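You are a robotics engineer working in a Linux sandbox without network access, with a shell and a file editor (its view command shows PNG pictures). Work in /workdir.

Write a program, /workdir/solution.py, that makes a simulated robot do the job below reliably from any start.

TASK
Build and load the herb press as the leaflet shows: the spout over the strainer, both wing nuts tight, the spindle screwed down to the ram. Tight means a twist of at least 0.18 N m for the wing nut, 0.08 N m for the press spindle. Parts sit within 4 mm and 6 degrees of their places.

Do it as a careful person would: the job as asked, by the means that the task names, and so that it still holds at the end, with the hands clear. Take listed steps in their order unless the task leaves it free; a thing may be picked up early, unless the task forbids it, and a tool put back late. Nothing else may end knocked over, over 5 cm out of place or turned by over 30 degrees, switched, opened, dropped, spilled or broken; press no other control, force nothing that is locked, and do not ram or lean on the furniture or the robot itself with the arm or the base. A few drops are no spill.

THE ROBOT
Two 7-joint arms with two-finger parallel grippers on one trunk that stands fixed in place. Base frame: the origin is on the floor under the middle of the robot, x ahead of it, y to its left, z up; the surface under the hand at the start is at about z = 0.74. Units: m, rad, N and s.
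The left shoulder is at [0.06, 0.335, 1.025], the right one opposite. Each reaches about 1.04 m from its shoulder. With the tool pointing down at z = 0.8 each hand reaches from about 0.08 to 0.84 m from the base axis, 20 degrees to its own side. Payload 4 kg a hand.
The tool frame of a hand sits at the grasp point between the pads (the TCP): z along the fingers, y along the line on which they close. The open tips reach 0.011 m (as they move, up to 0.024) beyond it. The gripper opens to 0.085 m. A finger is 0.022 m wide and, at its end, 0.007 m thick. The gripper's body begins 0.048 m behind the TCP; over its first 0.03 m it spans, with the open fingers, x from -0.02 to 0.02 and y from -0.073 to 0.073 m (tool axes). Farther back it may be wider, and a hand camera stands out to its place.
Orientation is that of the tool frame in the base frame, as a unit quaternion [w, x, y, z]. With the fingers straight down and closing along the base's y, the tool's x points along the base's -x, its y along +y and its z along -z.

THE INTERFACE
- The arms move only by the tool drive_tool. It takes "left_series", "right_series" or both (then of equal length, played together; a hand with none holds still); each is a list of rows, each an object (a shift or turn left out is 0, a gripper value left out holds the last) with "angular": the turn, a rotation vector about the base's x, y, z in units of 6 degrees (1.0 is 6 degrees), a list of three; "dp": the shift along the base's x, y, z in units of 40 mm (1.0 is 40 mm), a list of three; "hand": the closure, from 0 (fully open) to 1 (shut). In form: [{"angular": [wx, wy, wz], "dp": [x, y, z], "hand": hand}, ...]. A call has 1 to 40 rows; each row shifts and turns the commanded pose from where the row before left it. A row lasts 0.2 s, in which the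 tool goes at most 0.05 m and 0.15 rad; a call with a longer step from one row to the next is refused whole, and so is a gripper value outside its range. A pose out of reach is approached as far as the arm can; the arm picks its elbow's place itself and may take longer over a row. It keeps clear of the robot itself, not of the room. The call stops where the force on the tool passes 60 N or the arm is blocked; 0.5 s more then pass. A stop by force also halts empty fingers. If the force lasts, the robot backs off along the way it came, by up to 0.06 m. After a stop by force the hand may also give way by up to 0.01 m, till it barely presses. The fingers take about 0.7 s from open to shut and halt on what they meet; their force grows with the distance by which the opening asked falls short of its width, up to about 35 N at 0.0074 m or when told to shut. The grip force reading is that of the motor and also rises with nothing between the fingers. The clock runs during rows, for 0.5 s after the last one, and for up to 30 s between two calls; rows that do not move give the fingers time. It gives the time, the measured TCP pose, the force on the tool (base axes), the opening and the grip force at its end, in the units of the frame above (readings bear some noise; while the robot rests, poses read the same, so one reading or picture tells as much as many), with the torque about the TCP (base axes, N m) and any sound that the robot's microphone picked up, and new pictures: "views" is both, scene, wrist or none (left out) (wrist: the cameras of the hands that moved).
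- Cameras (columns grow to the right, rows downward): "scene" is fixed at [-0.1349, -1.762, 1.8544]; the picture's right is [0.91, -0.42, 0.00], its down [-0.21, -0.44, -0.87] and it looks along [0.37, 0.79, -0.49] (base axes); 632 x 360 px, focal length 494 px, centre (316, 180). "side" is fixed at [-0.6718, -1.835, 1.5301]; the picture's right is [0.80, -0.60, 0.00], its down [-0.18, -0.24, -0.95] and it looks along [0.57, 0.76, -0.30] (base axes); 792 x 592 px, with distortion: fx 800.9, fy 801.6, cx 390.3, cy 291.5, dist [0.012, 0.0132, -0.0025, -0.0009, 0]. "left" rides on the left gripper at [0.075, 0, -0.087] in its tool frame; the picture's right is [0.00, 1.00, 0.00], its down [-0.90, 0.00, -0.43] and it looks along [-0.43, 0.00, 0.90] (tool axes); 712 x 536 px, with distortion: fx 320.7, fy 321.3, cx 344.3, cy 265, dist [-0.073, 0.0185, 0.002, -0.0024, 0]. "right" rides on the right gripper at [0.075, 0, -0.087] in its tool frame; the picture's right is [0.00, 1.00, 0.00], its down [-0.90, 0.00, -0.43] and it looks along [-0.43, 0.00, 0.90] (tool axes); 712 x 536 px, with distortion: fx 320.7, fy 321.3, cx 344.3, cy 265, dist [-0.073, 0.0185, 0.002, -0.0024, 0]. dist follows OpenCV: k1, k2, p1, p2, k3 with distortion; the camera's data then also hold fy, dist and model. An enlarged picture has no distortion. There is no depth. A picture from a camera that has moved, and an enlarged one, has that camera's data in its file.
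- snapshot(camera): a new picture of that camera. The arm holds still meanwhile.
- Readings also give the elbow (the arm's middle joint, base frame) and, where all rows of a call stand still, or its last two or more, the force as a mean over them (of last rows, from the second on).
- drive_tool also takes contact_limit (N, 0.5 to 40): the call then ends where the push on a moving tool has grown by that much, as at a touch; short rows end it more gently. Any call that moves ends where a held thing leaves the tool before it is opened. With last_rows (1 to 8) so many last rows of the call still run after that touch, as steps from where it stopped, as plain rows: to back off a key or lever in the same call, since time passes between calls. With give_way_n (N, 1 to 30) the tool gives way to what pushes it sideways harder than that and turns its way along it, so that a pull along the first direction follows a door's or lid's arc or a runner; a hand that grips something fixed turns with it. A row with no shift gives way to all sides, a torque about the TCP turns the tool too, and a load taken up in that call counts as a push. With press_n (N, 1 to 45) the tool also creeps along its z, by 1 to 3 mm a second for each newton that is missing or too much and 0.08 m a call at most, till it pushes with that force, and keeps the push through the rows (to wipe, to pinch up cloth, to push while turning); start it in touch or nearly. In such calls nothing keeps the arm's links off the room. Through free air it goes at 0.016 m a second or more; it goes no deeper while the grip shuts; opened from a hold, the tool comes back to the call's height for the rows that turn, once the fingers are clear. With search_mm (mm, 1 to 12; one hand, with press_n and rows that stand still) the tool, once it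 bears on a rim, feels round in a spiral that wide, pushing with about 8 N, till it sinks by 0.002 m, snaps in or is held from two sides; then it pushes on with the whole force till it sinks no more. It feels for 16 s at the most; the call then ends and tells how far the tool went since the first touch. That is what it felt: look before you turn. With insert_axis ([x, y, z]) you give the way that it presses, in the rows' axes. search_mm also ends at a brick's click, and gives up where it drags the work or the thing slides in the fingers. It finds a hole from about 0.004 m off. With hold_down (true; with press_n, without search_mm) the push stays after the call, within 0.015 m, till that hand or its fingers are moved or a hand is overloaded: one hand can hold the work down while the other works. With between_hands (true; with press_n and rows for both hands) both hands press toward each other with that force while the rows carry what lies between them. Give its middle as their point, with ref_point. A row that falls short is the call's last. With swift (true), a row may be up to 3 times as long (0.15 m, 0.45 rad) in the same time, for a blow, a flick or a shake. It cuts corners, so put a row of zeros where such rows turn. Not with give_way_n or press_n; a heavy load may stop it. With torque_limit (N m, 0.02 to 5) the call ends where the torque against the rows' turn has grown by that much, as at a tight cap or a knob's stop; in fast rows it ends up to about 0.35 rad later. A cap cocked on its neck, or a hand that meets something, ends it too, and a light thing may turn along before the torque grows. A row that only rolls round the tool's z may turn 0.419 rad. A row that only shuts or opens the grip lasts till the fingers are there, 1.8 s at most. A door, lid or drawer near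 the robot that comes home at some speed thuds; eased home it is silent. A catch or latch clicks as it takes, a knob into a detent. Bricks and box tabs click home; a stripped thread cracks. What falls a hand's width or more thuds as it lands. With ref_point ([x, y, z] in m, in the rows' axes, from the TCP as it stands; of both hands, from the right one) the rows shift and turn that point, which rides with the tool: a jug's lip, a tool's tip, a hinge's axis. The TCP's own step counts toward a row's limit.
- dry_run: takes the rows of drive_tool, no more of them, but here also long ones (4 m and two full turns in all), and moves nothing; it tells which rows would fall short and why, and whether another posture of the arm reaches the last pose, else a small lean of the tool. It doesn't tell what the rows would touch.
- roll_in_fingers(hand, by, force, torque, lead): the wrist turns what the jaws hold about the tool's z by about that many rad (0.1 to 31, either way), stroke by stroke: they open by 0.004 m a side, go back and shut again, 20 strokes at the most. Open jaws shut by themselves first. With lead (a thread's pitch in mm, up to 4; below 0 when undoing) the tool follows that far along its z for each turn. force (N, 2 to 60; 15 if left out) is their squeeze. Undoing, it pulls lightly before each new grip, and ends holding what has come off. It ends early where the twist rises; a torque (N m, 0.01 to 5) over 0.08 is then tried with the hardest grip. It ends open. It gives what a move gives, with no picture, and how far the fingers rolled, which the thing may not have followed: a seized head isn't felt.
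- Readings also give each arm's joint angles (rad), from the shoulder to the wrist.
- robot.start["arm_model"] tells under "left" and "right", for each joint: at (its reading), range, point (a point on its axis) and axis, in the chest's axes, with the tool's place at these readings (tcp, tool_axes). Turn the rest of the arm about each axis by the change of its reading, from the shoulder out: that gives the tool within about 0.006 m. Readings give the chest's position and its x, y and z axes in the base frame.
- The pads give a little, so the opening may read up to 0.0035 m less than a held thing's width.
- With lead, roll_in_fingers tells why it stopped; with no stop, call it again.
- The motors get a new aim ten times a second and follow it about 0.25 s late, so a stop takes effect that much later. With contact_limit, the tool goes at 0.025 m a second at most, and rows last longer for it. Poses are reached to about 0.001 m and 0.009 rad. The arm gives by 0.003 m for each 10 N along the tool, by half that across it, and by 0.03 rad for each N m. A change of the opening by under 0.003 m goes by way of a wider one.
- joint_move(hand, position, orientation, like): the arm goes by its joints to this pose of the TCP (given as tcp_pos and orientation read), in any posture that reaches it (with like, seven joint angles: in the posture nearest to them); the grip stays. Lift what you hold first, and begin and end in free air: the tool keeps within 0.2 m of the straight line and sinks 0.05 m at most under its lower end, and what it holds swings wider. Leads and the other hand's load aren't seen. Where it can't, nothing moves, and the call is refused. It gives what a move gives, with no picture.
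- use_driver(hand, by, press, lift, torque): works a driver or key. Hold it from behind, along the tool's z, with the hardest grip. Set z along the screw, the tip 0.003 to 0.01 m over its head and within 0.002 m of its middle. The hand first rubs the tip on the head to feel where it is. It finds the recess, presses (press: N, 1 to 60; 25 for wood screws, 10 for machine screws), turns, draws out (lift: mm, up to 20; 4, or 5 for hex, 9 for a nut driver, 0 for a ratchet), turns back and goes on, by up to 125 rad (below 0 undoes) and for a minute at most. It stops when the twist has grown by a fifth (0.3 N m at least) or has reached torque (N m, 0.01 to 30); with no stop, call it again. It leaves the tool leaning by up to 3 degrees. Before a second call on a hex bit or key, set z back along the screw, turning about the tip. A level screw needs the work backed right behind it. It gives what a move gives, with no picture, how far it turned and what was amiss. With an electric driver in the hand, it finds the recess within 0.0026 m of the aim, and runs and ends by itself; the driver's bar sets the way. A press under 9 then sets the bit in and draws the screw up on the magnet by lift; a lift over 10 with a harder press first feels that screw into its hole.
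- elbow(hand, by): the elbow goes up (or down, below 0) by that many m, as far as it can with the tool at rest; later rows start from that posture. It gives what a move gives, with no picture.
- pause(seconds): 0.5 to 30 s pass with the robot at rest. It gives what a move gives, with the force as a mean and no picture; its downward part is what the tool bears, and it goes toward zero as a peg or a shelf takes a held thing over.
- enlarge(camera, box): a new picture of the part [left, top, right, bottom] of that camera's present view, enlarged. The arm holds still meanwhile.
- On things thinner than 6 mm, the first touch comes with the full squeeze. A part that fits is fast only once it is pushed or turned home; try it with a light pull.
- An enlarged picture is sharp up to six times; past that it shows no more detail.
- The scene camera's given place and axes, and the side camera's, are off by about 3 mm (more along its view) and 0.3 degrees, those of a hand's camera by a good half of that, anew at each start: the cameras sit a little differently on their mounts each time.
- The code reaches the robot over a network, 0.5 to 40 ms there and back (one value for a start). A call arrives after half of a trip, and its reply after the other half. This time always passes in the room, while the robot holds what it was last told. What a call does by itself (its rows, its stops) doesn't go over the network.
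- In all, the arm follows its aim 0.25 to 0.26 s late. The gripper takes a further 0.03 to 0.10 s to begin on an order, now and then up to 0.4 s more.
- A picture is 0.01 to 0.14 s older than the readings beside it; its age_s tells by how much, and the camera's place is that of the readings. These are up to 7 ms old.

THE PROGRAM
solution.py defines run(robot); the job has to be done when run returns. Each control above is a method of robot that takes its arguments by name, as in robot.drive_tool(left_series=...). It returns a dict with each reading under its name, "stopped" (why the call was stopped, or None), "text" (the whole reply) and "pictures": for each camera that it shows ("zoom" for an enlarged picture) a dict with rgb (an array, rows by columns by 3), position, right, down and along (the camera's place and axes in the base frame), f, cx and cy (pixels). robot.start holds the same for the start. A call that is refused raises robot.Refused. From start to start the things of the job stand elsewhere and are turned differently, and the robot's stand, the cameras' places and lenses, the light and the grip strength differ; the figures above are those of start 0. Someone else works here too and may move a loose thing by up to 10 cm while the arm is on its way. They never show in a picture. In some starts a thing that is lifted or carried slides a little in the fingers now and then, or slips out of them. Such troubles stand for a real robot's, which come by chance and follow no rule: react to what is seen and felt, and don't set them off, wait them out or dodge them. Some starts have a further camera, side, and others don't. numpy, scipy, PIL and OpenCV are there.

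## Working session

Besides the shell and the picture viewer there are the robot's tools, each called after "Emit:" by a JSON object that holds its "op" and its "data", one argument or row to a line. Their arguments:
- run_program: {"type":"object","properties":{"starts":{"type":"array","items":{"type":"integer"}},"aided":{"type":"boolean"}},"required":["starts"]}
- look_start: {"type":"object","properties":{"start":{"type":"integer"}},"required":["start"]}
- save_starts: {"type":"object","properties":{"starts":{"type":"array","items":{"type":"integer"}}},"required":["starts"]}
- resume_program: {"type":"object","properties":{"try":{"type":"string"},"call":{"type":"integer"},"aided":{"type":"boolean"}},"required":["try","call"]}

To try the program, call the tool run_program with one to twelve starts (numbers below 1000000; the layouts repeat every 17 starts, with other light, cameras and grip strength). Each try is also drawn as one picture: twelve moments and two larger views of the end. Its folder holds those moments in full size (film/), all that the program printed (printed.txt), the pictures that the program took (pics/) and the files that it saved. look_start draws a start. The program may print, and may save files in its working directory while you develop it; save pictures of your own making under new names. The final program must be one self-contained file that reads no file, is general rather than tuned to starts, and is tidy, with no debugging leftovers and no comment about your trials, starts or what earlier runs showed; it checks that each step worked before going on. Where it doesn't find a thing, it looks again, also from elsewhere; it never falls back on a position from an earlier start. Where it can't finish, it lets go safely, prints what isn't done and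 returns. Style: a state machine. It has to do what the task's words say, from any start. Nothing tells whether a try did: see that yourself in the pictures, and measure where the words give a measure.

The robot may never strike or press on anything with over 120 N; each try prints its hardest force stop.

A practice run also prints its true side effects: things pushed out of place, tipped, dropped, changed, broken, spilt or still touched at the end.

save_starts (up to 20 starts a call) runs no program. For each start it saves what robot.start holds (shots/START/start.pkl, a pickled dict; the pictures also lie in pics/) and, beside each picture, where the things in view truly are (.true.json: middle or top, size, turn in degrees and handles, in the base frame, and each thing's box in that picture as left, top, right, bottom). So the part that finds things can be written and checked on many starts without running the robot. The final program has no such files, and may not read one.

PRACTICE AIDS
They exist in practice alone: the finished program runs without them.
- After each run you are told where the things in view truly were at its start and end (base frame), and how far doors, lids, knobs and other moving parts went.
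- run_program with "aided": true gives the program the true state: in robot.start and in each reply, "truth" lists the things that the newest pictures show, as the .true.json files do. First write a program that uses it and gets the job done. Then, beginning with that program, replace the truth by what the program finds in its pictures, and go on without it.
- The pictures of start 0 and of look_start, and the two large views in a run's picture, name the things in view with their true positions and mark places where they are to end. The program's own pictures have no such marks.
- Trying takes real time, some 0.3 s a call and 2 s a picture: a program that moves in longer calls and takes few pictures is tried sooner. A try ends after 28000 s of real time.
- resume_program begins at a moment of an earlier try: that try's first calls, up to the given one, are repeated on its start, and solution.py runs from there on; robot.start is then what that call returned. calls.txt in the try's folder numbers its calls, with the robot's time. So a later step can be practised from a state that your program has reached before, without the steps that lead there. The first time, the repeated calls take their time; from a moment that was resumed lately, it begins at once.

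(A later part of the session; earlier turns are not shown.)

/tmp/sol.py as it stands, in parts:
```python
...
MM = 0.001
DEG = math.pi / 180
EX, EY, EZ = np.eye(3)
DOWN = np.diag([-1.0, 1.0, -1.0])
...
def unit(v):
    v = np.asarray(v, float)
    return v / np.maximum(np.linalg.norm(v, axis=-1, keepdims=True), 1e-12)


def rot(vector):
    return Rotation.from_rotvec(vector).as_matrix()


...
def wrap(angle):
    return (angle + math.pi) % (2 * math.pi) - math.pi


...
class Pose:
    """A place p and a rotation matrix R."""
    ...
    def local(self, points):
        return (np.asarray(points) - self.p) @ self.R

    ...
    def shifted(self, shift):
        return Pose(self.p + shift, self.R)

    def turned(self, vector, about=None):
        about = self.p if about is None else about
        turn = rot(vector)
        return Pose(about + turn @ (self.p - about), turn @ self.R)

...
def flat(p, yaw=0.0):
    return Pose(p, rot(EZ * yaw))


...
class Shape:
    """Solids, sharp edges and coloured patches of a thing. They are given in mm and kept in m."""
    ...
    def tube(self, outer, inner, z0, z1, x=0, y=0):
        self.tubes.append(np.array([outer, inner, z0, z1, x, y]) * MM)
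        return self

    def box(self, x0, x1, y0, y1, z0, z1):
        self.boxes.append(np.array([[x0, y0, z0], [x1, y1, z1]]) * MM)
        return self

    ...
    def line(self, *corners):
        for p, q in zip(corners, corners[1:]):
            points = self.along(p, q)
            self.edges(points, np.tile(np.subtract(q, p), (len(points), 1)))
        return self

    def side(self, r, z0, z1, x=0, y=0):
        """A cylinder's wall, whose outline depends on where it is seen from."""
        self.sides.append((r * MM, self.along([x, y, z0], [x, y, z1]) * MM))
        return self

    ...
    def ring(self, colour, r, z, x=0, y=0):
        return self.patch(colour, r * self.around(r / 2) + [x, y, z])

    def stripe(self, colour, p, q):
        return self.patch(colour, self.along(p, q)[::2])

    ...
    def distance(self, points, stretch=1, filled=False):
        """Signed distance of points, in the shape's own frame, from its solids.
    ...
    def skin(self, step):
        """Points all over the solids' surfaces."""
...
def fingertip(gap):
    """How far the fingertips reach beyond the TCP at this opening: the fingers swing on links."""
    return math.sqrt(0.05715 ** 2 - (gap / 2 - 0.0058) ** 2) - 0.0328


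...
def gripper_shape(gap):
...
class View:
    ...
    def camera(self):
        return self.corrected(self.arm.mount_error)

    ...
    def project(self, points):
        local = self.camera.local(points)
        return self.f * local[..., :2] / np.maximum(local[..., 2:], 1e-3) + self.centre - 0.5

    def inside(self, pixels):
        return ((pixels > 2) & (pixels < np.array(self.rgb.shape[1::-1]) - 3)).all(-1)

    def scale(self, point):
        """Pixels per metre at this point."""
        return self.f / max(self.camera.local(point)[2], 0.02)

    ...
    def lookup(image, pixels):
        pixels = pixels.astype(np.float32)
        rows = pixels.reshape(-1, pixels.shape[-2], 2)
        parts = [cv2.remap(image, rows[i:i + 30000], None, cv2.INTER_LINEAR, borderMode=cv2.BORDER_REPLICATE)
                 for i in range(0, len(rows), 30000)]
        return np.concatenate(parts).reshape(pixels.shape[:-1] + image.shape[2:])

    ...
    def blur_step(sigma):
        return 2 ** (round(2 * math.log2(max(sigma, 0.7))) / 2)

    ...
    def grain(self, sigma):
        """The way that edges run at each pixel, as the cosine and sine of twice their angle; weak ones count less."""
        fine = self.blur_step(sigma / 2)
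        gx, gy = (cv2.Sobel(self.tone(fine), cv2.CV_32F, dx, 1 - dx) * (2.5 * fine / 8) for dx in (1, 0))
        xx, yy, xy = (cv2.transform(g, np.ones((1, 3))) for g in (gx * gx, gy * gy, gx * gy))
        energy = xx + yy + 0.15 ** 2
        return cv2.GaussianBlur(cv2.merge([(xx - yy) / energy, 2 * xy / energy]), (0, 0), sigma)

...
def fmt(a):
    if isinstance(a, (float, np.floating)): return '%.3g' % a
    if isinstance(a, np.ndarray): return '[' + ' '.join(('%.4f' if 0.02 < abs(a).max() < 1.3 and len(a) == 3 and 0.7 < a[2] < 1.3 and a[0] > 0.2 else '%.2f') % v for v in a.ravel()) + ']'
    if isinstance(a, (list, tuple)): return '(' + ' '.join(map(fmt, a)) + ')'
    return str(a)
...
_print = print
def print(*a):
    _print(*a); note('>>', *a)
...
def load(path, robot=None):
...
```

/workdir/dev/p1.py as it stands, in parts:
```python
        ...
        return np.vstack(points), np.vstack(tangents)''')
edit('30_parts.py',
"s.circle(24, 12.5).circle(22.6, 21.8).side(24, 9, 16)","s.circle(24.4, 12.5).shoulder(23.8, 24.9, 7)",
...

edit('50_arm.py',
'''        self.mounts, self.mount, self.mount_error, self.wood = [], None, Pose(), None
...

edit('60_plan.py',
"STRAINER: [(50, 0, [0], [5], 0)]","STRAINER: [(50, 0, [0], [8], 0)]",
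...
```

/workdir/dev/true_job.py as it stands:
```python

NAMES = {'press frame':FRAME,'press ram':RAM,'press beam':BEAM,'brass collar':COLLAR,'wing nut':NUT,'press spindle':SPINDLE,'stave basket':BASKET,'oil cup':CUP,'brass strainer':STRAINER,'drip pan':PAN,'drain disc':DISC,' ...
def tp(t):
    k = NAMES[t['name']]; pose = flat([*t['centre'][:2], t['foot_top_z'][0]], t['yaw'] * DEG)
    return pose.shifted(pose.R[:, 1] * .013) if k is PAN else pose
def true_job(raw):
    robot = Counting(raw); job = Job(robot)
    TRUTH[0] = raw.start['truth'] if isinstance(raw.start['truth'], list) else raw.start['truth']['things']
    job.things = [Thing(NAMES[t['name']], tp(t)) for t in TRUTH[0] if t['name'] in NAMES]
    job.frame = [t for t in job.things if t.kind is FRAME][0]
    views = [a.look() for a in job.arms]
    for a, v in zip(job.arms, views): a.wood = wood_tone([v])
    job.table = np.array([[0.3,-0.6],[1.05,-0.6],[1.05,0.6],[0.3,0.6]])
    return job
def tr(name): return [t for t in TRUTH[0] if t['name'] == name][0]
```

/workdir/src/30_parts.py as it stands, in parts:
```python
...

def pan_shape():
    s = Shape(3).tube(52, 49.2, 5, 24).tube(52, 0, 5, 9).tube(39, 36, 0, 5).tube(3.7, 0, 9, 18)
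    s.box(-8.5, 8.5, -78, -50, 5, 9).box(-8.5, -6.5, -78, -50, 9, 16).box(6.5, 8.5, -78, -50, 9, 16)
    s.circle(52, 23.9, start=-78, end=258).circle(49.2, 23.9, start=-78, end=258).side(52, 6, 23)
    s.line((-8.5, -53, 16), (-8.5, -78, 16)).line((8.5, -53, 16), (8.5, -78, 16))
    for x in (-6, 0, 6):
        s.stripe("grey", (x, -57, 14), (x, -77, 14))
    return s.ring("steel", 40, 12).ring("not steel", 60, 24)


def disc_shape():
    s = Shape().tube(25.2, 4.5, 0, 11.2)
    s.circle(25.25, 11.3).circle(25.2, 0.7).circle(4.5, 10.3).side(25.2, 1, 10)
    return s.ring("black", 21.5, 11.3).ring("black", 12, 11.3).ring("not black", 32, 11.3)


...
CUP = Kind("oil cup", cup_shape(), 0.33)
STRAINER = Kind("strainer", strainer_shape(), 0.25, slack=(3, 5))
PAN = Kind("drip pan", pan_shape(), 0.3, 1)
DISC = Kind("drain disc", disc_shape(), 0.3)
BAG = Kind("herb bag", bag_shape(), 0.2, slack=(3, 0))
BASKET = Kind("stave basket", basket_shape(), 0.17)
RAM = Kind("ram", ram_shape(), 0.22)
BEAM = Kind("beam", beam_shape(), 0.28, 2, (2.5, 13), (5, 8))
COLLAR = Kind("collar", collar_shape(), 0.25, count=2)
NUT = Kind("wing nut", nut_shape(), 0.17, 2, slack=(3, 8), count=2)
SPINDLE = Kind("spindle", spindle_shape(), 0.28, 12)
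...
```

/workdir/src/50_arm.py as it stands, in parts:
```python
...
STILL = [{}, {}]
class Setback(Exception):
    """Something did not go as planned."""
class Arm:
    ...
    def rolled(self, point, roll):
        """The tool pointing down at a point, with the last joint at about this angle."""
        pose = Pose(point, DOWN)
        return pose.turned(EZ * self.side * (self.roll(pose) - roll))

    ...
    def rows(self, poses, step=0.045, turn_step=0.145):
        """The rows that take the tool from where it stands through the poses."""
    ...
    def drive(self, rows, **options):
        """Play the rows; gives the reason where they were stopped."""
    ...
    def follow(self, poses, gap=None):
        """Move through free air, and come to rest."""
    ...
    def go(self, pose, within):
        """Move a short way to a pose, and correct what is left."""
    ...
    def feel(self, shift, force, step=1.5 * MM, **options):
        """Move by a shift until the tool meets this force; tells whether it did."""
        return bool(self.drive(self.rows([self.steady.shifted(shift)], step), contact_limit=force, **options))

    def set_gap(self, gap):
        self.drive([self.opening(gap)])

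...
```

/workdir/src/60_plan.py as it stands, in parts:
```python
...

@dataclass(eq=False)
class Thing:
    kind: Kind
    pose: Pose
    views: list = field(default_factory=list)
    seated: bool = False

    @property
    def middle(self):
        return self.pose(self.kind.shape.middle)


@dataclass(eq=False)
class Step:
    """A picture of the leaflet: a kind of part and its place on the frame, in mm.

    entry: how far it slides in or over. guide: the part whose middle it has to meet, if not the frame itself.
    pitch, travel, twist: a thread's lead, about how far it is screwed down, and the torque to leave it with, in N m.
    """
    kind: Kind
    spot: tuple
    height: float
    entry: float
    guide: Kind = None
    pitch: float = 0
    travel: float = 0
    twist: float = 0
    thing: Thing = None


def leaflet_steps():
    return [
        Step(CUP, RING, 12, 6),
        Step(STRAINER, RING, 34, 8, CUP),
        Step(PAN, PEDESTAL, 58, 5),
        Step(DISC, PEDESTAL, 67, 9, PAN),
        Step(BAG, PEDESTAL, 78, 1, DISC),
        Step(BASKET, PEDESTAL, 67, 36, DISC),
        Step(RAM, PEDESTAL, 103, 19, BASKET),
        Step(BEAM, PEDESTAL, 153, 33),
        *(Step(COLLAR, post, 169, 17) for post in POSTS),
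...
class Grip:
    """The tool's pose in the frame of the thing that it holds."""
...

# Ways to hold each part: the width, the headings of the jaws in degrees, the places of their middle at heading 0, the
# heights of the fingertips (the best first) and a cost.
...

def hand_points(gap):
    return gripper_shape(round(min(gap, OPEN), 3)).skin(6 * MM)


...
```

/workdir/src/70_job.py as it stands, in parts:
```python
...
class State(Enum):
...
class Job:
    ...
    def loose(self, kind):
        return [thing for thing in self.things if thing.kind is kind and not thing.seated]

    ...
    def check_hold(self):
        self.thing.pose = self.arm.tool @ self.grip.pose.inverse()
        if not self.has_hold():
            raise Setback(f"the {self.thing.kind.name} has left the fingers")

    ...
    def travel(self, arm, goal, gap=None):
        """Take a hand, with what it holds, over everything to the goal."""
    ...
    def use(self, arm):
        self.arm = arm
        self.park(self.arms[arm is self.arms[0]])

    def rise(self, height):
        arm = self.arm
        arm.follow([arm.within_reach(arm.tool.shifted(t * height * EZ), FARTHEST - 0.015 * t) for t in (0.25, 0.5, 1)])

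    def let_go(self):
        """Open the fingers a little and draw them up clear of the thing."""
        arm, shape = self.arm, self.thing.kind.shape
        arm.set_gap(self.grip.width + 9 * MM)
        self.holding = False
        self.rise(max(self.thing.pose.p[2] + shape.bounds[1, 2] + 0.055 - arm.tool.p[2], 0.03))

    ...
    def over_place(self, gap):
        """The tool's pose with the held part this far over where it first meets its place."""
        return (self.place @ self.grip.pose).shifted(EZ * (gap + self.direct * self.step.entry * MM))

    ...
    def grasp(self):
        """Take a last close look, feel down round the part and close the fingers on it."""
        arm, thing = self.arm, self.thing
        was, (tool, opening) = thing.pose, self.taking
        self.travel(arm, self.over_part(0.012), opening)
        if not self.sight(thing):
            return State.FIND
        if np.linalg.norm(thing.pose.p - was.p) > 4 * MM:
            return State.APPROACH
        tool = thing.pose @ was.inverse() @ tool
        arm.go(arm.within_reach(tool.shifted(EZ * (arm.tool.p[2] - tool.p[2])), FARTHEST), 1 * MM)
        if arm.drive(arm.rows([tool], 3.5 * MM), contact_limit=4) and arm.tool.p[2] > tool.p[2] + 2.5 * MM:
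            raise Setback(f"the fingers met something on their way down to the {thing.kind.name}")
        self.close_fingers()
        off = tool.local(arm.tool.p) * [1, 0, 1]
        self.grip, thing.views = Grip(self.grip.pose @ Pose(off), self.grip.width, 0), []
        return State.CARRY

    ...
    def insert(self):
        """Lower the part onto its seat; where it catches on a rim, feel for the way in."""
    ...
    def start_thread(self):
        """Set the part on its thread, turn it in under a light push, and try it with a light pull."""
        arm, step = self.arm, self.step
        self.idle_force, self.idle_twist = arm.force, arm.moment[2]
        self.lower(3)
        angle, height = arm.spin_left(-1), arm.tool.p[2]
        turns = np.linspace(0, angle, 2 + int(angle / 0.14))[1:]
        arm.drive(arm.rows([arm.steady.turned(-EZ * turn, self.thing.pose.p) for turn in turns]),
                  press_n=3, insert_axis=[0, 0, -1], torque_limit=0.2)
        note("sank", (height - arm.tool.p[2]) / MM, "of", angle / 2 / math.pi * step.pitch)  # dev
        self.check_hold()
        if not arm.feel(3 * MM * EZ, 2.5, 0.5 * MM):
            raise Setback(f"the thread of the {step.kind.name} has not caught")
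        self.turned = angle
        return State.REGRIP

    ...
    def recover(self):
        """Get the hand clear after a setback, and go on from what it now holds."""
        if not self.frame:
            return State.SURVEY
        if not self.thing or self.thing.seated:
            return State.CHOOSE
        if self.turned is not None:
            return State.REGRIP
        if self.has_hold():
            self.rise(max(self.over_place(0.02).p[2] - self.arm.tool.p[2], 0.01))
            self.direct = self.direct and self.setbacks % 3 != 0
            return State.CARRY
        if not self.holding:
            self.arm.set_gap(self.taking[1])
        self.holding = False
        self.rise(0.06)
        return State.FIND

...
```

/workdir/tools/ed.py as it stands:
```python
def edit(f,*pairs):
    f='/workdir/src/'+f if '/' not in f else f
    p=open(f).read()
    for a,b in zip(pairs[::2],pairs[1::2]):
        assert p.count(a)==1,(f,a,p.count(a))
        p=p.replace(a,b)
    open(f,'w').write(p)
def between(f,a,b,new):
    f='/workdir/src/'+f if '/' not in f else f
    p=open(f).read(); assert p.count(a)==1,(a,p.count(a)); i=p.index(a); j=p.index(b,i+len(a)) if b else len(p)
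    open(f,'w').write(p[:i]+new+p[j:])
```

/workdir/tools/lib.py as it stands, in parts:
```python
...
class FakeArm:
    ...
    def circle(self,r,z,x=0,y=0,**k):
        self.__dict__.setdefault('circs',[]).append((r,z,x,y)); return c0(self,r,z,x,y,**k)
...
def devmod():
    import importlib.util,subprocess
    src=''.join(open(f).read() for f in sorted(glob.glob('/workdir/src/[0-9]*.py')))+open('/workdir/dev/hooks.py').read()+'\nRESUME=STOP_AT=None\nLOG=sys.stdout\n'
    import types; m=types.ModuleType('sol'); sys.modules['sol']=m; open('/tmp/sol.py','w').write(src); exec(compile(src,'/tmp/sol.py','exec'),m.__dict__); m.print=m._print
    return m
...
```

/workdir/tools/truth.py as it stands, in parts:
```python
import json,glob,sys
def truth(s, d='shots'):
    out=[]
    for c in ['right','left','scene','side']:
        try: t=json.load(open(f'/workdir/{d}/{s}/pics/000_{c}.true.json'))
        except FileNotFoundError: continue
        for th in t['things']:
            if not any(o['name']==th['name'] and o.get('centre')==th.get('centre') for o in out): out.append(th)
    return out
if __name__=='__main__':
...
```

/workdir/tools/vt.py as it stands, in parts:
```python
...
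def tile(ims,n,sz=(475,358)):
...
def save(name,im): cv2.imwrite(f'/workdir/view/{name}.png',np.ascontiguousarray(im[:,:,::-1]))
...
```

```bash
cd /workdir && grep -n '' runs/021_start23/log.txt | sed -n '/the wing nut is in place/,$p' | head -62 | cut -c1-250
```

```text
565:>> the wing nut is in place
566:## CHOOSE wing nut call 274 real 799 cpu 118
567:plan right cost 0.874 grip 0 0.019 direct True open 0.033 yaw -172 lean 3.28
568:## APPROACH wing nut call 274 real 799 cpu 118
569:      . 275 543 r 15  [0.5539 -0.5230 0.8455] yaw -173 gap 33.6 F [0.90 0.20 -0.20] M [0.00 0.01 0.03] q [-0.79 0.91 -0.85 1.43 0.74 1.18 -0.06]
570:sight wing nut 0.177 [-3.95 -0.17 0.30]
571:   resting [0.20 -0.04 0.95] 1.55   0.558 0.545
572:   at [0.5522 -0.5233 0.7400] yaw 8.3 tilt 0 views 3 0.2
573:      true [0.81 0.28 0.50] yaw -172 tilt 0 foot 0.74 
574:plan right cost 0.874 grip 0 0.019 direct True open 0.033 yaw -172 lean 0
575:## GRASP wing nut call 277 real 805 cpu 118
576:      . 278 546 r 6  [0.5536 -0.5234 0.7945] yaw -172 gap 33.6 F [-0.80 -0.10 -0.60] M [0.02 -0.01 0.01] q [-0.82 0.98 -0.83 1.50 0.80 1.03 -0.08]
577:sight wing nut 0.231 [-1.09 0.16 -5.17]
578:   resting [0.4228 0.0207 0.8830] 0.216   0.583 0.585
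579:   at [0.5521 -0.5233 0.7400] yaw 8.3 tilt 0 views 4 0.189
580:      true [0.91 0.26 0.50] yaw -172 tilt 0 foot 0.74 
581:      . 280 549 r 9 {'contact_limit': 4} [0.5534 -0.5233 0.7648] yaw -172 gap 33.6 F [0.20 -0.40 -0.20] M [0.01 0.00 -0.06] q [-0.81 1.01 -0.79 1.53 0.84 0.96 -0.11]
582:      . 281 550 r 1  [0.5533 -0.5233 0.7647] yaw -172 gap 18.4 F [0.30 0.50 0.00] M [0.01 0.02 0.01] q [-0.81 1.02 -0.79 1.53 0.84 0.96 -0.11]
583:## CARRY wing nut call 281 real 811 cpu 119
584:aim 0.676
585:carry True [0.5939 0.0300 0.9256] tool yaw -6.64
586:      . 282 560 r 36  [0.5922 0.0315 0.9711] yaw -7 gap 18.4 F [-1.10 -0.40 -0.20] M [0.00 0.01 -0.02] q [0.32 1.11 -1.27 0.66 1.06 1.76 2.06]
587:## ALIGN wing nut call 282 real 825 cpu 121
588:frame 0.437 [0.27 -0.00 -0.00] -0.11
589:      true [0.16 -0.34 0.12] yaw 83 tilt 0 foot 0.74 
590:load 0.317 [0.03 -0.03 0.10] [0.00 -0.04 0.16]
591:      true [-0.29 -0.35 1.25] yaw -7 tilt 1 foot 0.946 
592:      . 285 563 r 3  [0.5929 0.0300 0.9545] yaw -7 gap 18.4 F [0.4000 -0.1000 1.0000] M [-0.01 0.00 0.02] q [0.30 1.14 -1.31 0.71 1.09 1.74 2.04]
593:load 0.333 [0.02 -0.01 0.03] [0.01 -0.09 0.04]
594:      true [-0.40 0.17 1.53] yaw -7 tilt 0 foot 0.93 
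595:      . 287 566 r 3  [0.5936 0.0306 0.9544] yaw -7 gap 18.4 F [-0.40 -0.40 0.30] M [0.03 0.00 0.02] q [0.29 1.14 -1.31 0.72 1.09 1.73 2.03]
596:## START_THREAD wing nut call 287 real 836 cpu 125
597:      . 288 567 r 6 {'contact_limit': 3} [0.5946 0.0301 0.9501] yaw -7 gap 18.4 F [0.40 0.20 0.10] M [-0.06 -0.01 -0.02] q [0.29 1.14 -1.31 0.72 1.09 1.72 2.03] stopped in row 5 (right hand): the force on the tool changed by as much as was asked;
598:lowered [1.35 -0.16 -0.37]
599:      . 289 574 r 32 {'press_n': 3, 'insert_axis': [0, 0, -1], 'torque_limit': 0.2} [0.5946 0.0298 0.9491] yaw 99 gap 18.4 F [-1.80 -0.10 1.50] M [-0.02 0.05 0.02] q [0.44 0.96 -0.50 0.72 0.39 1.53 -2.16]
600:sank 1 of 1.06
601:      . 290 576 r 7 {'contact_limit': 2.5} [0.5946 0.0298 0.9492] yaw 99 gap 18.4 F [0.60 0.50 -1.60] M [0.01 -0.04 0.02] q [0.44 0.95 -0.49 0.73 0.39 1.53 -2.17]
602:>> start_thread: the thread of the wing nut has not caught
603:## RECOVER wing nut call 290 real 861 cpu 125
604:      . 291 578 r 5  [0.5949 0.0294 0.9502] yaw 99 gap 18.4 F [4.20 2.30 -16.50] M [0.06 -0.25 -0.01] q [0.45 0.97 -0.48 0.68 0.39 1.57 -2.15]
605:## CARRY wing nut call 291 real 865 cpu 125
606:aim 0.702
607:carry True [0.5943 0.0301 0.9256] tool yaw -6.54
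608:      . 292 588 r 43  [0.5923 0.0314 0.9538] yaw -6 gap 18.4 F [0.90 1.70 -5.50] M [0.07 -0.01 0.01] q [0.39 1.10 -0.99 0.57 0.83 1.75 2.17] stops so far: 1 stopped in row 40 (right hand): the arm was blocked; the commanded pose is now the measur
609:>> carry: the right arm was stopped: stopped in row 40 (right hand): the arm was blocked; the commanded pose is now the measured one
610:## RECOVER wing nut call 292 real 890 cpu 125
611:      . 293 589 r 5  [0.5926 0.0313 0.9540] yaw -6 gap 18.4 F [4.30 4.60 -15.70] M [0.20 -0.14 -0.03] q [0.40 1.11 -0.98 0.52 0.82 1.78 2.19] stops so far: 1
612:## CARRY wing nut call 293 real 894 cpu 125
613:aim 0.702
614:carry True [0.5943 0.0301 0.9256] tool yaw -6.54
615:      . 294 591 r 6  [0.5903 0.0316 0.9546] yaw -6 gap 18.4 F [1.10 2.80 -6.90] M [0.07 -0.03 0.01] q [0.35 1.07 -0.98 0.66 0.80 1.68 2.14] stops so far: 2 stopped in row 6 (right hand): the arm was blocked; the commanded pose is now the measured
616:>> carry: the right arm was stopped: stopped in row 6 (right hand): the arm was blocked; the commanded pose is now the measured one
617:## RECOVER wing nut call 294 real 900 cpu 125
618:      . 295 593 r 5  [0.5903 0.0301 0.9563] yaw -6 gap 18.4 F [1.80 3.90 -17.00] M [0.10 -0.11 0.03] q [0.36 1.07 -0.98 0.62 0.80 1.71 2.15] stops so far: 2
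619:## CARRY wing nut call 295 real 903 cpu 125
620:carry False [0.4560 0.0080 0.7400] tool yaw -14.8
621:      . 296 596 r 15  [0.4856 0.0159 1.0057] yaw -13 gap 9.3 F [-0.50 0.50 0.00] M [-0.08 -0.05 0.02] q [0.21 0.80 -1.07 1.16 0.69 1.51 1.78] stops so far: 2 stopped in row 7 (right hand): the held thing left the tool; the commanded pose is now t
622:>> carry: the right arm was stopped: stopped in row 7 (right hand): the held thing left the tool; the commanded pose is now the measured one
623:## RECOVER wing nut call 296 real 915 cpu 126
624:      . 297 597 r 5  [0.4865 0.0146 1.0632] yaw -13 gap 9.3 F [0.10 0.20 0.00] M [-0.01 0.02 0.00] q [0.25 0.76 -1.07 0.99 0.66 1.67 1.84] stops so far: 2
625:## FIND wing nut call 297 real 916 cpu 126
626:      . 298 600 r 9  [0.5948 0.0309 1.0195] yaw -46 gap 85.1 F [0.50 -0.40 0.00] M [0.01 0.05 -0.01] q [0.43 1.00 -0.84 0.49 0.70 1.78 1.55] stops so far: 2
```

```bash
cd /workdir && grep -B4 'CARRY drip' runs/018_start19/log.txt | cut -c1-170; grep -B3 'CARRY drip' runs/018_start20/log.txt runs/021_start23/log.txt runs/01[3-7]*/log.txt -h | cut -c1-170; grep -h "left the tool" runs/*/log.txt | grep -v '>>' | cut -c1-150; ls runs/021_start22/film; sed -n 60,70p runs/021_start22/calls.txt | cut -c1-200
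```

```text
   at [0.4997 0.3109 0.7450] yaw -53.0 tilt 0 views 6 0.473
      true [-0.33 -0.09 -0.00] yaw -53 tilt 0 foot 0.745 
      . 67 142 l 8 {'contact_limit': 4} [0.5001 0.3123 0.7806] yaw 67 gap 21.6 F [-0.40 0.00 0.60] M [0.01 -0.01 0.00] q [-0.37 0.79 -0.63 1.85 0.69 0.73 1.32]
      . 68 143 l 1  [0.5001 0.3123 0.7807] yaw 67 gap 8.2 F [0.00 0.00 0.00] M [0.00 0.02 0.01] q [-0.37 0.79 -0.63 1.85 0.69 0.73 1.32]
## CARRY drip pan call 68 real 219 cpu 41
--
      true [-0.20 0.45 -0.00] yaw -52 tilt 0 foot 0.745 
      . 80 170 l 3  [0.4974 0.3128 0.8035] yaw 67 gap 21.2 F [0.30 1.00 0.70] M [-0.01 0.04 -0.01] q [-0.45 0.78 -0.75 1.84 0.72 0.81 1.29]
      . 81 172 l 7 {'contact_limit': 4} [0.4965 0.3128 0.7792] yaw 67 gap 21.2 F [0.00 0.00 0.20] M [-0.01 -0.02 -0.01] q [-0.43 0.82 -0.72 1.87 0.79 0.75 1.24]
      . 82 173 l 1  [0.4966 0.3126 0.7795] yaw 67 gap 7.8 F [0.50 -0.30 0.50] M [-0.04 -0.01 0.01] q [-0.43 0.82 -0.72 1.87 0.79 0.75 1.24]
## CARRY drip pan call 82 real 254 cpu 46
      true [-0.16 -0.83 0.00] yaw -119 tilt 0 foot 0.745 
      . 100 213 l 7 {'contact_limit': 4} [0.6364 0.2622 0.7807] yaw -87 gap 21.7 F [0.20 -0.60 1.20] M [-0.02 -0.01 -0.03] q [0.05 0.99 -0.36 1.25 0.57 1.09 -2.20]
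      . 101 214 l 1  [0.6364 0.2622 0.7810] yaw -87 gap 8.1 F [-0.80 0.20 2.70] M [-0.02 0.04 0.01] q [0.05 0.99 -0.36 1.25 0.57 1.09 -2.20]
## CARRY drip pan call 101 real 330 cpu 53
--
      true [-0.29 0.10 -0.00] yaw -106 tilt 0 foot 0.745 
      . 66 152 l 7 {'contact_limit': 4} [0.6254 0.3309 0.7808] yaw -103 gap 18.5 F [0.20 -0.60 -0.30] M [0.02 0.01 0.00] q [-0.17 0.91 -0.32 1.39 0.32 0.89 -1.56]
      . 67 153 l 1  [0.6253 0.3310 0.7804] yaw -103 gap 4.4 F [-0.80 -0.40 -0.90] M [0.04 -0.04 0.01] q [-0.17 0.91 -0.31 1.38 0.32 0.90 -1.56]
## CARRY drip pan call 67 real 204 cpu 51
--
      . 79 163 l 9 {'contact_limit': 4} [0.5423 0.3978 0.7795] yaw -101 gap 22.4 F [0.40 -0.80 2.40] M [0.02 0.01 0.05] q [-0.23 0.76 -0.14 1.70 0.16 0.69 -1.38]
      . 80 164 l 3  [0.5414 0.3982 0.7797] yaw -101 gap 21.6 F [0.00 -0.30 -0.30] M [0.00 0.01 -0.02] q [-0.23 0.76 -0.14 1.71 0.16 0.68 -1.38]
      . 81 165 l 1  [0.5415 0.3991 0.7798] yaw -101 gap 7.9 F [-0.10 -0.40 1.40] M [0.02 0.01 -0.03] q [-0.24 0.76 -0.14 1.71 0.16 0.68 -1.38]
## CARRY drip pan call 81 real 218 cpu 50
--
      true [0.48 0.16 -0.56] yaw 19 tilt 1 foot 0.744 
      . 67 144 l 8 {'contact_limit': 4} [0.5414 0.3974 0.7802] yaw 169 gap 21.3 F [0.20 0.70 -0.30] M [-0.01 0.00 0.03] q [-0.46 0.83 -0.52 1.69 0.55 0.78 -0.14]
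      . 68 145 l 1  [0.5413 0.3974 0.7801] yaw 169 gap 8.2 F [-0.60 -0.20 0.70] M [0.00 0.01 0.01] q [-0.45 0.82 -0.51 1.69 0.56 0.77 -0.15]
## CARRY drip pan call 68 real 209 cpu 52
      . 69 147 l 39  [0.4995 0.3103 0.9763] yaw 69 gap 0.0 F [0.10 -0.10 0.50] M [0.08 -0.04 -0.01] q [-0.51 0.51 -0.84 1.60 0.39 1.21 1.52] stopped i
      . 190 365 r 16  [0.5475 -0.0013 0.9601] yaw 145 gap 13.0 F [1.00 -1.80 -0.70] M [0.19 0.12 0.01] q [0.42 0.77 -0.38 1.03 0.26 1.39 -1.36] heard:
      . 88 187 l 1  [0.6371 0.2648 0.7855] yaw -87 gap 0.0 F [-0.30 -0.10 1.70] M [0.01 0.02 -0.01] q [0.05 0.98 -0.34 1.24 0.54 1.09 -2.17] stopped i
      . 71 114 l 8 {'contact_limit': 4} [0.6334 0.2651 0.8154] yaw -113 gap 4.0 F [-0.50 -0.30 0.20] M [-0.02 0.04 -0.02] q [0.23 0.94 0.45 1.23 -0.59
      . 68 154 l 22  [0.5320 0.0820 0.9894] yaw -160 gap 0.0 F [1.10 -2.30 -2.50] M [0.17 0.01 -0.02] q [0.32 0.60 -0.31 1.24 0.18 1.33 -0.97] heard: 
      . 296 596 r 15  [0.4856 0.0159 1.0057] yaw -13 gap 9.3 F [-0.50 0.50 0.00] M [-0.08 -0.05 0.02] q [0.21 0.80 -1.07 1.16 0.69 1.51 1.78] stops so
00_0s.png
01_20s.png
02_38s.png
03_94s.png
04_111s.png
05_133s.png
06_154s.png
07_193s.png
08_230s.png
09_278s.png
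10_309s.png
11_359s.png
60 135.6 s enlarge
61 141.4 s drive_tool
62 141.4 s enlarge
63 141.6 s enlarge
64 144.9 s drive_tool
65 144.9 s enlarge
66 147.8 s drive_tool
67 148.7 s drive_tool
68 153.7 s drive_tool
69 155.3 s drive_tool
70 160.7 s drive_tool
```

```bash
cd /workdir && cat > /tmp/v.py <<'EOF'
import sys; sys.path.insert(0,'/workdir/tools')
from lib import *
S=devmod(); from sol import *
ims=[]
for f in ['021_start24/v065_sight_pan','021_start22/v065_sight_pan','021_start22/v078_sight_pan','021_start22/v076_sight_pan']:
    d=S.load('/workdir/runs/'+f+'.pkl'); v=d['view']; p=d['pose']
    for pt,r in (([0,-.062,.012],.028),([0,0,.012],.02)):
        c=v.project(p(pt)); h=r*v.scale(p(pt))
        M=np.array([[200/h,0,200-c[0]*200/h],[0,200/h,150-c[1]*200/h]])
        ims.append(cv2.warpAffine(v.rgb,M,(400,300),flags=cv2.INTER_CUBIC))
save('sheet',tile(ims,4,(400,300)))
EOF
python /tmp/v.py
```

```text
(no output)
```

View /workdir/view/sheet.png

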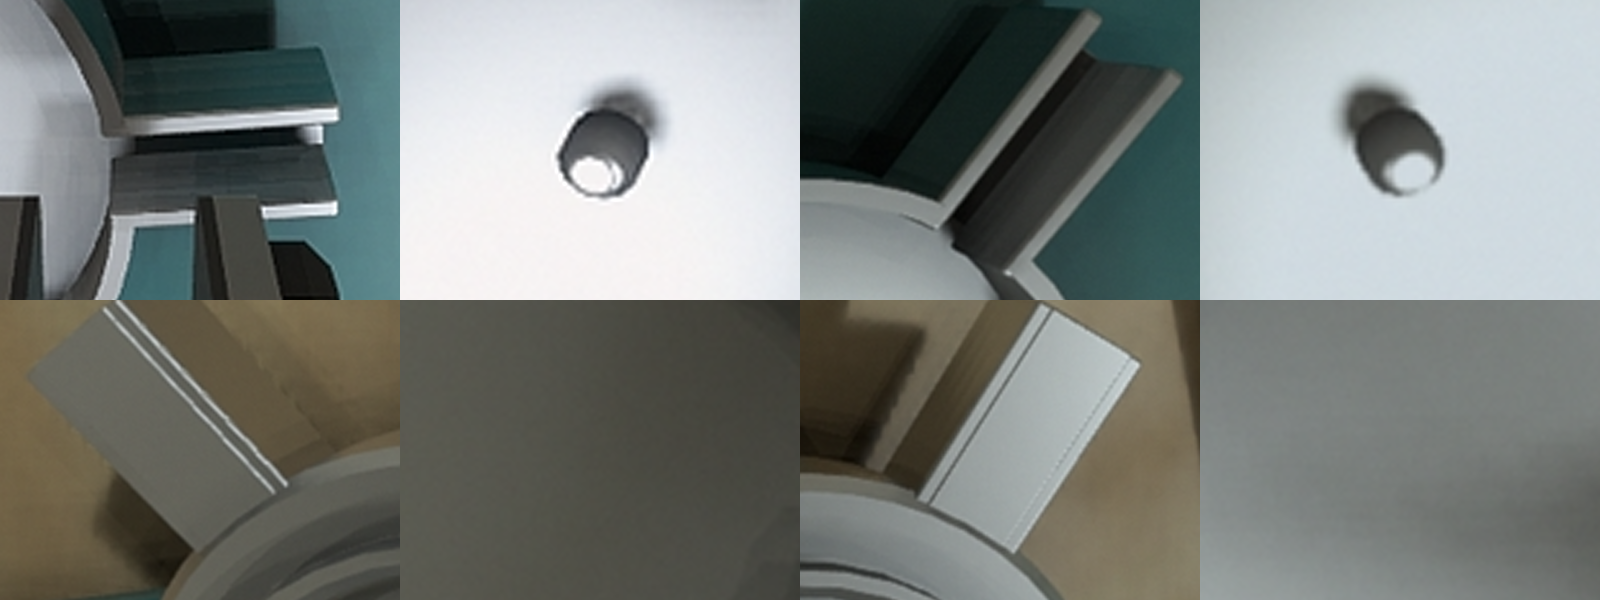

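```bash
cd /workdir && cat > dev/t26.py <<'EOF'
import sys; sys.path.insert(0,'/workdir/tools')
from lib import *
S=devmod(); MM=1e-3; from sol import *
from scipy.optimize import minimize
D=[]
for f in sorted(glob.glob('/workdir/runs/0[12]*/v*_pan.pkl')):
    if '_rim_' in f: continue
    try: d=S.load(f)
    except Exception as e: continue
    tt=[t for t in d['truth'] or [] if t['name']=='drip pan']
    if not tt or tt[0]['tilt']>2: continue
    t=tt[0]; p=d['pose']
    if abs(wrap(p.yaw-t['yaw']*DEG))>.2: continue
    p=p.turned(EZ*wrap(t['yaw']*DEG-p.yaw))
    D.append((f,d['view'],p))
D=D[::2]
print(len(D))
def score(pts,tan):
    tot=0
    for f,v,p in D:
        P=p(pts*MM); T=tan@p.R.T; ac=unit(np.cross(unit(P-v.camera.p),T))
        px=v.project(P); u,w=np.moveaxis(unit(v.project(P+MM*ac)-px),-1,0)
        g=v.lookup(v.grain(v.blur_step(.3*MM*v.scale(p.p))),px)
        tot+=((g[...,0]*(u*u-w*w)+g[...,1]*2*u*w)*v.inside(px)).mean()
    return tot/len(D)
# cache grains
G={}
for f,v,p in D:
    s=v.blur_step(.3*MM*v.scale(p.p)); g=v.grain(s); v.grain=(lambda g:lambda s:g)(g)
for y0,y1 in((-54,-62),(-68,-76)):
  print(y0,y1,'x:',np.arange(3,12,.75))
  for z in np.arange(4,27,1.5):
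    row=[]
    for x in np.arange(3,12,.75):
        ys=np.linspace(y0,y1,6); pts=np.array([[s*x,y,z] for s in(1,-1) for y in ys]); row.append(score(pts,np.tile(EY,(12,1))))
    print('%4.1f'%z,' '.join('%3d'%(100*r) for r in row))
EOF
python dev/t26.py
```

```text
23
-54 -62 x: [ 3.    3.75  4.5   5.25  6.    6.75  7.5   8.25  9.    9.75 10.5  11.25]
 4.0  30  27  26  24  22  29  37  30  22  24  23  21
 5.5  29  25  26  27  25  28  42  42  28  18  17  21
 7.0  30  27  26  28  30  35  37  46  35  16  18  20
 8.5  35  30  27  33  42  35  30  38  40  26  18  21
10.0  35  30  34  45  39  35  31  26  41  42  23  24
11.5  31  37  48  42  39  38  27  27  36  45  36  31
13.0  37  48  44  42  45  33  29  32  32  41  49  35
14.5  48  47  42  47  42  35  33  33  33  40  47  42
16.0  51  47  49  43  39  43  39  34  36  38  45  53
17.5  44  54  48  39  41  48  48  39  37  40  50  47
19.0  41  52  48  37  45  53  56  49  37  46  44  35
20.5  30  41  50  46  44  59  64  51  46  44  34  24
22.0  24  23  43  64  57  50  54  67  63  32  19  21
23.5  26  19  35  68  72  39  50  77  59  24  14  20
25.0  23  33  41  46  58  65  57  48  45  37  19  14
26.5  28  41  40  32  47  76  54  27  35  42  29  15
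-68 -76 x: [ 3.    3.75  4.5   5.25  6.    6.75  7.5   8.25  9.    9.75 10.5  11.25]
 4.0  24  23  26  24  24  30  28  21  15  16  15  10
 5.5  24  24  26  27  26  27  39  32  18  12   9  10
 7.0  28  26  24  29  31  31  33  36  26  10   9  12
 8.5  34  26  24  32  40  32  25  31  31  17  11  14
10.0  31  26  31  40  37  32  27  23  30  30  17  17
11.5  26  34  43  38  35  34  26  23  29  34  27  24
13.0  29  42  42  38  38  32  29  27  28  33  37  25
14.5  39  42  40  41  36  34  32  32  30  34  36  30
16.0  35  40  44  39  36  37  38  35  34  33  37  41
17.5  26  38  40  38  38  44  45  39  36  36  40  35
19.0  20  33  35  34  43  51  53  46  37  40  35  25
20.5  13  20  32  38  43  56  59  49  44  40  28  15
22.0   7   7  23  49  54  46  50  62  57  31  15  11
23.5   7   6  21  47  57  37  48  68  54  24  12  11
25.0   5  17  30  30  38  57  52  43  41  33  16  11
26.5  10  27  25  20  33  56  46  24  28  36  26  11
```

```bash
cd /workdir && cat > /tmp/e.py <<'EOF'
import sys; sys.path.insert(0,'/workdir/tools')
from ed import *
between('30_parts.py','def pan_shape():','def disc_shape','''def pan_shape():
    s = Shape(3).tube(52, 49.2, 5, 24).tube(52, 0, 5, 9).tube(39, 36, 0, 5).tube(3.7, 0, 9, 18)
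    s.circle(52, 23.9, start=-80, end=260).circle(49.2, 23.9, start=-82, end=262).side(52, 6, 23)
    s.box(-8.3, 8.3, -78, -50, 6, 9)
    for sign in (1, -1):
        s.box(*sorted((sign * 5.7, sign * 8.3)), -78, -50, 9, 23.6).stripe("grey", (sign * 7, -55, 24), (sign * 7, -77, 24))
        s.line((sign * 8.35, -53, 23.6), (sign * 8.35, -78, 23.6)).line((sign * 5.65, -50, 23.6), (sign * 5.65, -78, 23.6))
    s.stripe("grey", (0, -57, 16), (0, -77, 16))
    return s.ring("steel", 40, 12).ring("not steel", 60, 24)


''')
between('60_plan.py','# Ways to hold each part','def hand_points','''@dataclass
class Hold:
    """A way to hold a part, in mm and degrees.

    heights: of the fingertips, the best first. places: of the middle of the jaws at heading 0. lean: the most allowed.
    """
    width: float
    heights: tuple
    headings: tuple = (0,)
    places: tuple = ((0, 0),)
    cost: float = 0
    lean: float = 36


ALL_ROUND = tuple(range(0, 360, 30))
HOLDS = {
    CUP: [Hold(46, (12,))],
    STRAINER: [Hold(50, (8,))],
    PAN: [Hold(7.8, (9.3,), ALL_ROUND, lean=0), Hold(4, (11.5,), ALL_ROUND, ((0, 50.3), (0, -50.3)), 6)],
    DISC: [Hold(50.4, (1.5, 4))],
    BAG: [Hold(48, (5,))],
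    BASKET: [Hold(58.5, (32,))],
    RAM: [Hold(23.7, (22,))],
    BEAM: [Hold(37.6, (2, 7)), Hold(21.4, (2, 7), places=((33, 0), (-33, 0)), cost=2),
           Hold(21.4, (2, 7), places=((48, 0), (-48, 0)), cost=3)],
    COLLAR: [Hold(23, (1.3, 3.5))],
    NUT: [Hold(19, (1.3, 4)), Hold(19, (1.3, 4), (-22, 22), cost=1.5)],
    SPINDLE: [Hold(51.5, (52, 42), (0, 15))],
}
# For screwing: how much wider the fingers open between strokes, and the height of their tips.
THREAD_HOLDS = {NUT: (36, 3), SPINDLE: (12, 54)}
LEANS = (0, -12, 12, -24, 24, -36)
ROOM = 12 * MM


@lru_cache(None)
def grips(kind):
    found = []
    for hold in HOLDS[kind]:
        width, leans = hold.width * MM, [lean for lean in LEANS if abs(lean) <= hold.lean]
        for heading, (x, y), (rank, height), lean in product(hold.headings, hold.places, enumerate(hold.heights), leans):
            turn, sin = rot(-EY * lean * DEG) @ DOWN, math.sin(lean * DEG)
            tips = np.array([x + 12 * sin, y, height + 11 * abs(sin)]) * MM
            pose = flat((0, 0, 0), heading * DEG) @ Pose(tips - fingertip(width) * turn[:, 2], turn)
            if gripper_shape(width + 8 * MM).distance(pose.local(kind.shape.skin(3 * MM))).min() > 0:
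                found.append(Grip(pose, width, hold.cost + rank + (lean / 13) ** 2))
    return found


''')
edit('70_job.py','''        if arm.drive(arm.rows([tool], 3.5 * MM), contact_limit=4) and arm.tool.p[2] > tool.p[2] + 2.5 * MM:
            raise Setback(f"the fingers met something on their way down to the {thing.kind.name}")
''','''        touched = arm.drive(arm.rows([tool], 3.5 * MM), contact_limit=4)
        if not touched and arm.tool.p[2] > tool.p[2] + 0.6 * MM:
            arm.feel(EZ * (tool.p[2] - arm.tool.p[2]), 3)
        if arm.tool.p[2] > tool.p[2] + 2.5 * MM:
            raise Setback(f"the fingers met something on their way down to the {thing.kind.name}")
''','''        if not arm.feel(3 * MM * EZ, 2.5, 0.5 * MM):
            raise Setback(f"the thread of the {step.kind.name} has not caught")
''','''        if arm.pull(8 * MM, 4):
            raise Setback(f"the thread of the {step.kind.name} has not caught")
''','''            self.rise(max(self.over_place(0.02).p[2] - self.arm.tool.p[2], 0.01))
            self.direct = self.direct and self.setbacks % 3 != 0
            return State.CARRY
''','''            if self.arm.pull(max(self.over_place(0.02).p[2] - self.arm.tool.p[2], 0.01), 9):
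                self.direct = self.direct and self.setbacks % 3 != 0
                return State.CARRY
            self.check_hold()
            self.let_go()
            return State.CHECK
''')
edit('50_arm.py','''    def set_gap(self''','''    def pull(self, height, force):
        """Draw the tool up with this force at the most; tells whether it came."""
        start = self.tool.p[2]
        return not self.feel(height * EZ, force, min(height / 8, 4 * MM)) and self.tool.p[2] > start + 0.4 * height

    def set_gap(self''')
EOF
python /tmp/e.py && cat > dev/peg_test.py <<'EOF'
def run(raw):
    job = true_job(raw); pan = job.loose(PAN)[0]; job.thing = pan
    arm = job.arms[0] if pan.pose.p[1] > 0 else job.arms[1]; job.use(arm)
    for tips, dx, dy in ((9.3, 0, 0), (9.3, 4, 2.5), (10.3, -4, -2.5), (11.3, 0, 2), (12.3, 0, 0), (8.3, 2, -3)):
        pan.pose = tp(tr('drip pan'))
        tool = arm.rolled(pan.pose.p + EZ * (tips * MM + fingertip(0.0078)), 0); tool = tool.shifted(tool.R @ [dx, dy, 0] * MM)
        job.travel(arm, tool.shifted(0.03 * EZ), 0.022); arm.go(tool.shifted(0.02 * EZ), 0.6 * MM)
        touched = arm.drive(arm.rows([tool], 3.5 * MM), contact_limit=4)
        if not touched and arm.tool.p[2] > tool.p[2] + 0.6 * MM: arm.feel(EZ * (tool.p[2] - arm.tool.p[2]), 3)
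        z0 = arm.tool.p[2]
        arm.set_gap(0); t0 = tr('drip pan'); ref = arm.tool.local(t0['centre'])
        _print(tips, dx, dy, bool(touched), 'z', fmt((z0 - tool.p[2]) / MM), 'rose', fmt((arm.tool.p[2] - z0) / MM), 'gap', fmt(arm.gap / MM), 'F', fmt(arm.force), end=' | ')
        up = tool.shifted(0.04 * EZ)
        st = arm.drive(arm.rows([up, up.shifted(-0.08 * EX).turned(EZ * 0.5), up.shifted(0.05 * EY), up]) + STILL * 2); t = tr('drip pan')
        _print('up', st, 'gap', fmt(arm.gap / MM), 'off', fmt((arm.tool.local(t['centre']) - ref) / MM), 'tilt', t['tilt'], 'yaw', t['yaw'] - t0['yaw'])
        arm.drive(arm.rows([tool], 5 * MM), contact_limit=4); arm.set_gap(0.016); arm.follow([tool.shifted(0.04 * EZ)])
EOF
cat dev/true_job.py dev/peg_test.py > /tmp/x.py && python tools/mk.py exp=/tmp/x.py && python - <<'EOF'
import sys; sys.path.insert(0,'/workdir/tools')
from lib import *
S=devmod()
for k in S.PARTS: print(k.name,len(S.grips(k)),end='; ')
print(sorted({(round(g.pose.p[0]*1e3),round(g.pose.p[1]*1e3)) for g in S.grips(S.PAN) if g.cost==6}))
EOF
```

```text
1964 lines
oil cup 6; strainer 6; drip pan 144; drain disc 12; herb bag 6; stave basket 6; ram 6; beam 60; collar 12; wing nut 36; spindle 24; [(-50, 0), (-44, -25), (-44, 25), (-25, -44), (-25, 44), (0, 50), (25, -44), (25, 44), (44, -25), (44, 25), (50, 0)]
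```

Emit:
{"op": "run_program", "data": {
  "starts": [20,24],
  "aided": true
}}

```text
start 20: the program ran to its end; ended at 93 s after 53 calls; force stops 0; side effects: none; picture: runs/022_start20/film.png
truly, at the start (base frame, m): press frame middle [0.638, -0.112, 0.833], turned 112.0 degrees; oil cup middle [0.441, 0.214, 0.76], turned 131.0 degrees; brass strainer middle [0.416, 0.036, 0.749], turned 149.0 degrees; drip pan middle [0.625, 0.273, 0.757], turned -118.0 degrees; drain disc middle [0.521, 0.145, 0.75], turned -81.0 degrees; herb bag middle [0.481, 0.303, 0.757], turned 35.0 degrees; stave basket middle [0.733, -0.383, 0.767], turned 6.0 degrees; press ram middle [0.635, -0.381, 0.766], turned -119.0 degrees; press beam middle [0.514, -0.603, 0.757], turned -42.0 degrees; brass collar middle [0.387, -0.149, 0.744], turned 75.0 degrees; brass collar middle [0.456, -0.073, 0.744], turned 9.0 degrees; wing nut middle [0.394, -0.46, 0.756], turned -3.0 degrees; wing nut middle [0.47, -0.352, 0.755], turned 92.0 degrees; press spindle middle [0.444, -0.248, 0.779], turned -133.0 degrees; cream parts tray middle [0.522, -0.433, 0.76], turned -88.0 degrees; teal parts tray middle [0.544, 0.224, 0.746], turned -90.0 degrees
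truly, at the end (base frame, m): press frame middle [0.638, -0.112, 0.833], turned 112.0 degrees; oil cup middle [0.441, 0.214, 0.76], turned 131.0 degrees; brass strainer middle [0.416, 0.036, 0.749], turned 149.0 degrees; drip pan middle [0.624, 0.28, 0.757], turned -120.0 degrees; drain disc middle [0.521, 0.145, 0.75], turned -81.0 degrees; herb bag middle [0.481, 0.304, 0.757], turned 35.0 degrees; stave basket middle [0.733, -0.383, 0.767], turned 6.0 degrees; press ram middle [0.635, -0.381, 0.766], turned -119.0 degrees; press beam middle [0.514, -0.603, 0.757], turned -42.0 degrees; brass collar middle [0.387, -0.149, 0.744], turned 75.0 degrees; brass collar middle [0.456, -0.073, 0.744], turned 9.0 degrees; wing nut middle [0.394, -0.46, 0.756], turned -3.0 degrees; wing nut middle [0.47, -0.352, 0.755], turned 92.0 degrees; press spindle middle [0.444, -0.248, 0.779], turned -133.0 degrees; teal parts tray middle [0.544, 0.224, 0.746], turned -90.0 degrees; cream muslin middle [0.73, 0.404, 0.757]
9.3 0 0 False z 0.182 rose 0.6 gap 7.9 F [-0.10 -0.50 1.00] | up None gap 7.9 off [-0.18 0.33 -0.44] tilt 0 yaw 0.0
9.3 4 2.5 True z 0.282 rose 0.4 gap 7.8 F [-0.70 0.90 1.20] | up None gap 7.8 off [-0.23 0.79 0.43] tilt 1 yaw 0.0
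10.3 -4 -2.5 False z -0.418 rose 0.2 gap 8.1 F [-1.00 -1.50 -0.30] | up None gap 8.1 off [0.28 0.18 -0.58] tilt 1 yaw 0.0
11.3 0 2 False z -0.718 rose 0.1 gap 8 F [0.80 1.10 -0.30] | up None gap 8 off [-0.34 -0.28 0.57] tilt 0 yaw 1.0
12.3 0 0 False z -2.72 rose 1.2 gap 8 F [0.30 -0.20 0.60] | up None gap 8 off [-0.05 -0.66 -0.42] tilt 0 yaw -1.0
8.3 2 -3 True z 1.28 rose 0.5 gap 8.1 F [-0.70 -1.70 1.60] | up None gap 8.1 off [0.59 0.43 0.13] tilt 0 yaw 1.0

start 24: the program ran to its end; ended at 93 s after 54 calls; force stops 0; side effects: none; picture: runs/022_start24/film.png
truly, at the start (base frame, m): press frame middle [0.627, -0.011, 0.833], turned -94.0 degrees; oil cup middle [0.571, 0.404, 0.76], turned 138.0 degrees; brass strainer middle [0.637, 0.156, 0.749], turned 99.0 degrees; drip pan middle [0.679, 0.328, 0.757], turned 9.0 degrees; drain disc middle [0.458, 0.1, 0.745], turned -177.0 degrees; herb bag middle [0.816, 0.082, 0.752], turned 42.0 degrees; stave basket middle [0.439, -0.042, 0.767], turned -25.0 degrees; press ram middle [0.61, -0.28, 0.766], turned -90.0 degrees; press beam middle [0.586, -0.447, 0.761], turned 92.0 degrees; brass collar middle [0.414, -0.354, 0.744], turned 155.0 degrees; brass collar middle [0.431, -0.399, 0.744], turned 99.0 degrees; wing nut middle [0.77, -0.017, 0.75], turned -2.0 degrees; wing nut middle [0.54, -0.173, 0.75], turned -15.0 degrees; press spindle middle [0.705, -0.25, 0.784], turned -73.0 degrees; cream parts tray middle [0.595, -0.315, 0.76], turned -90.0 degrees; teal parts tray middle [0.579, 0.333, 0.746], turned -87.0 degrees
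truly, at the end (base frame, m): press frame middle [0.627, -0.011, 0.833], turned -94.0 degrees; oil cup middle [0.571, 0.404, 0.76], turned 138.0 degrees; brass strainer middle [0.637, 0.156, 0.749], turned 99.0 degrees; drip pan middle [0.652, 0.359, 0.757], turned 13.0 degrees; drain disc middle [0.458, 0.1, 0.745], turned -177.0 degrees; herb bag middle [0.816, 0.082, 0.752], turned 42.0 degrees; stave basket middle [0.439, -0.042, 0.767], turned -25.0 degrees; press ram middle [0.61, -0.28, 0.766], turned -90.0 degrees; press beam middle [0.586, -0.447, 0.761], turned 92.0 degrees; brass collar middle [0.414, -0.354, 0.744], turned 155.0 degrees; brass collar middle [0.431, -0.399, 0.744], turned 99.0 degrees; wing nut middle [0.77, -0.017, 0.75], turned -2.0 degrees; wing nut middle [0.54, -0.173, 0.75], turned -15.0 degrees; press spindle middle [0.705, -0.25, 0.784], turned -73.0 degrees; teal parts tray middle [0.579, 0.333, 0.746], turned -87.0 degrees; cream muslin middle [0.78, 0.504, 0.757]
9.3 0 0 False z 0.982 rose 0.4 gap 8.2 F [0.10 -0.40 0.10] | up None gap 8.2 off [0.06 -0.12 -0.09] tilt 1 yaw 0.0
9.3 4 2.5 False z 1.28 rose 0.3 gap 7.8 F [-0.40 1.30 1.40] | up None gap 7.8 off [-0.21 -0.05 -0.35] tilt 1 yaw 0.0
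10.3 -4 -2.5 False z -0.0184 rose 0.4 gap 8.1 F [0.10 -0.50 -0.70] | up None gap 8.1 off [0.29 -0.20 -0.31] tilt 1 yaw 0.0
11.3 0 2 False z -0.118 rose 0.2 gap 8.1 F [-0.20 -0.50 0.30] | up None gap 8.1 off [-0.30 0.07 -0.81] tilt 1 yaw 0.0
12.3 0 0 False z -1.32 rose 0.1 gap 7.9 F [-0.70 1.00 0.20] | up stopped in row 13 (left hand): the held thing left the tool; the commanded pose is now the measured one gap 0 off [-1.79 -9.15 43.05] tilt 1 yaw 2.0
8.3 2 -3 False z 2.18 rose 0.3 gap 8 F [0.70 -1.20 0.40] | up stopped in row 6 (left hand): the held thing left the tool; the commanded pose is now the measured one gap 0 off [13.29 1.00 37.84] tilt 0 yaw 12.0
```

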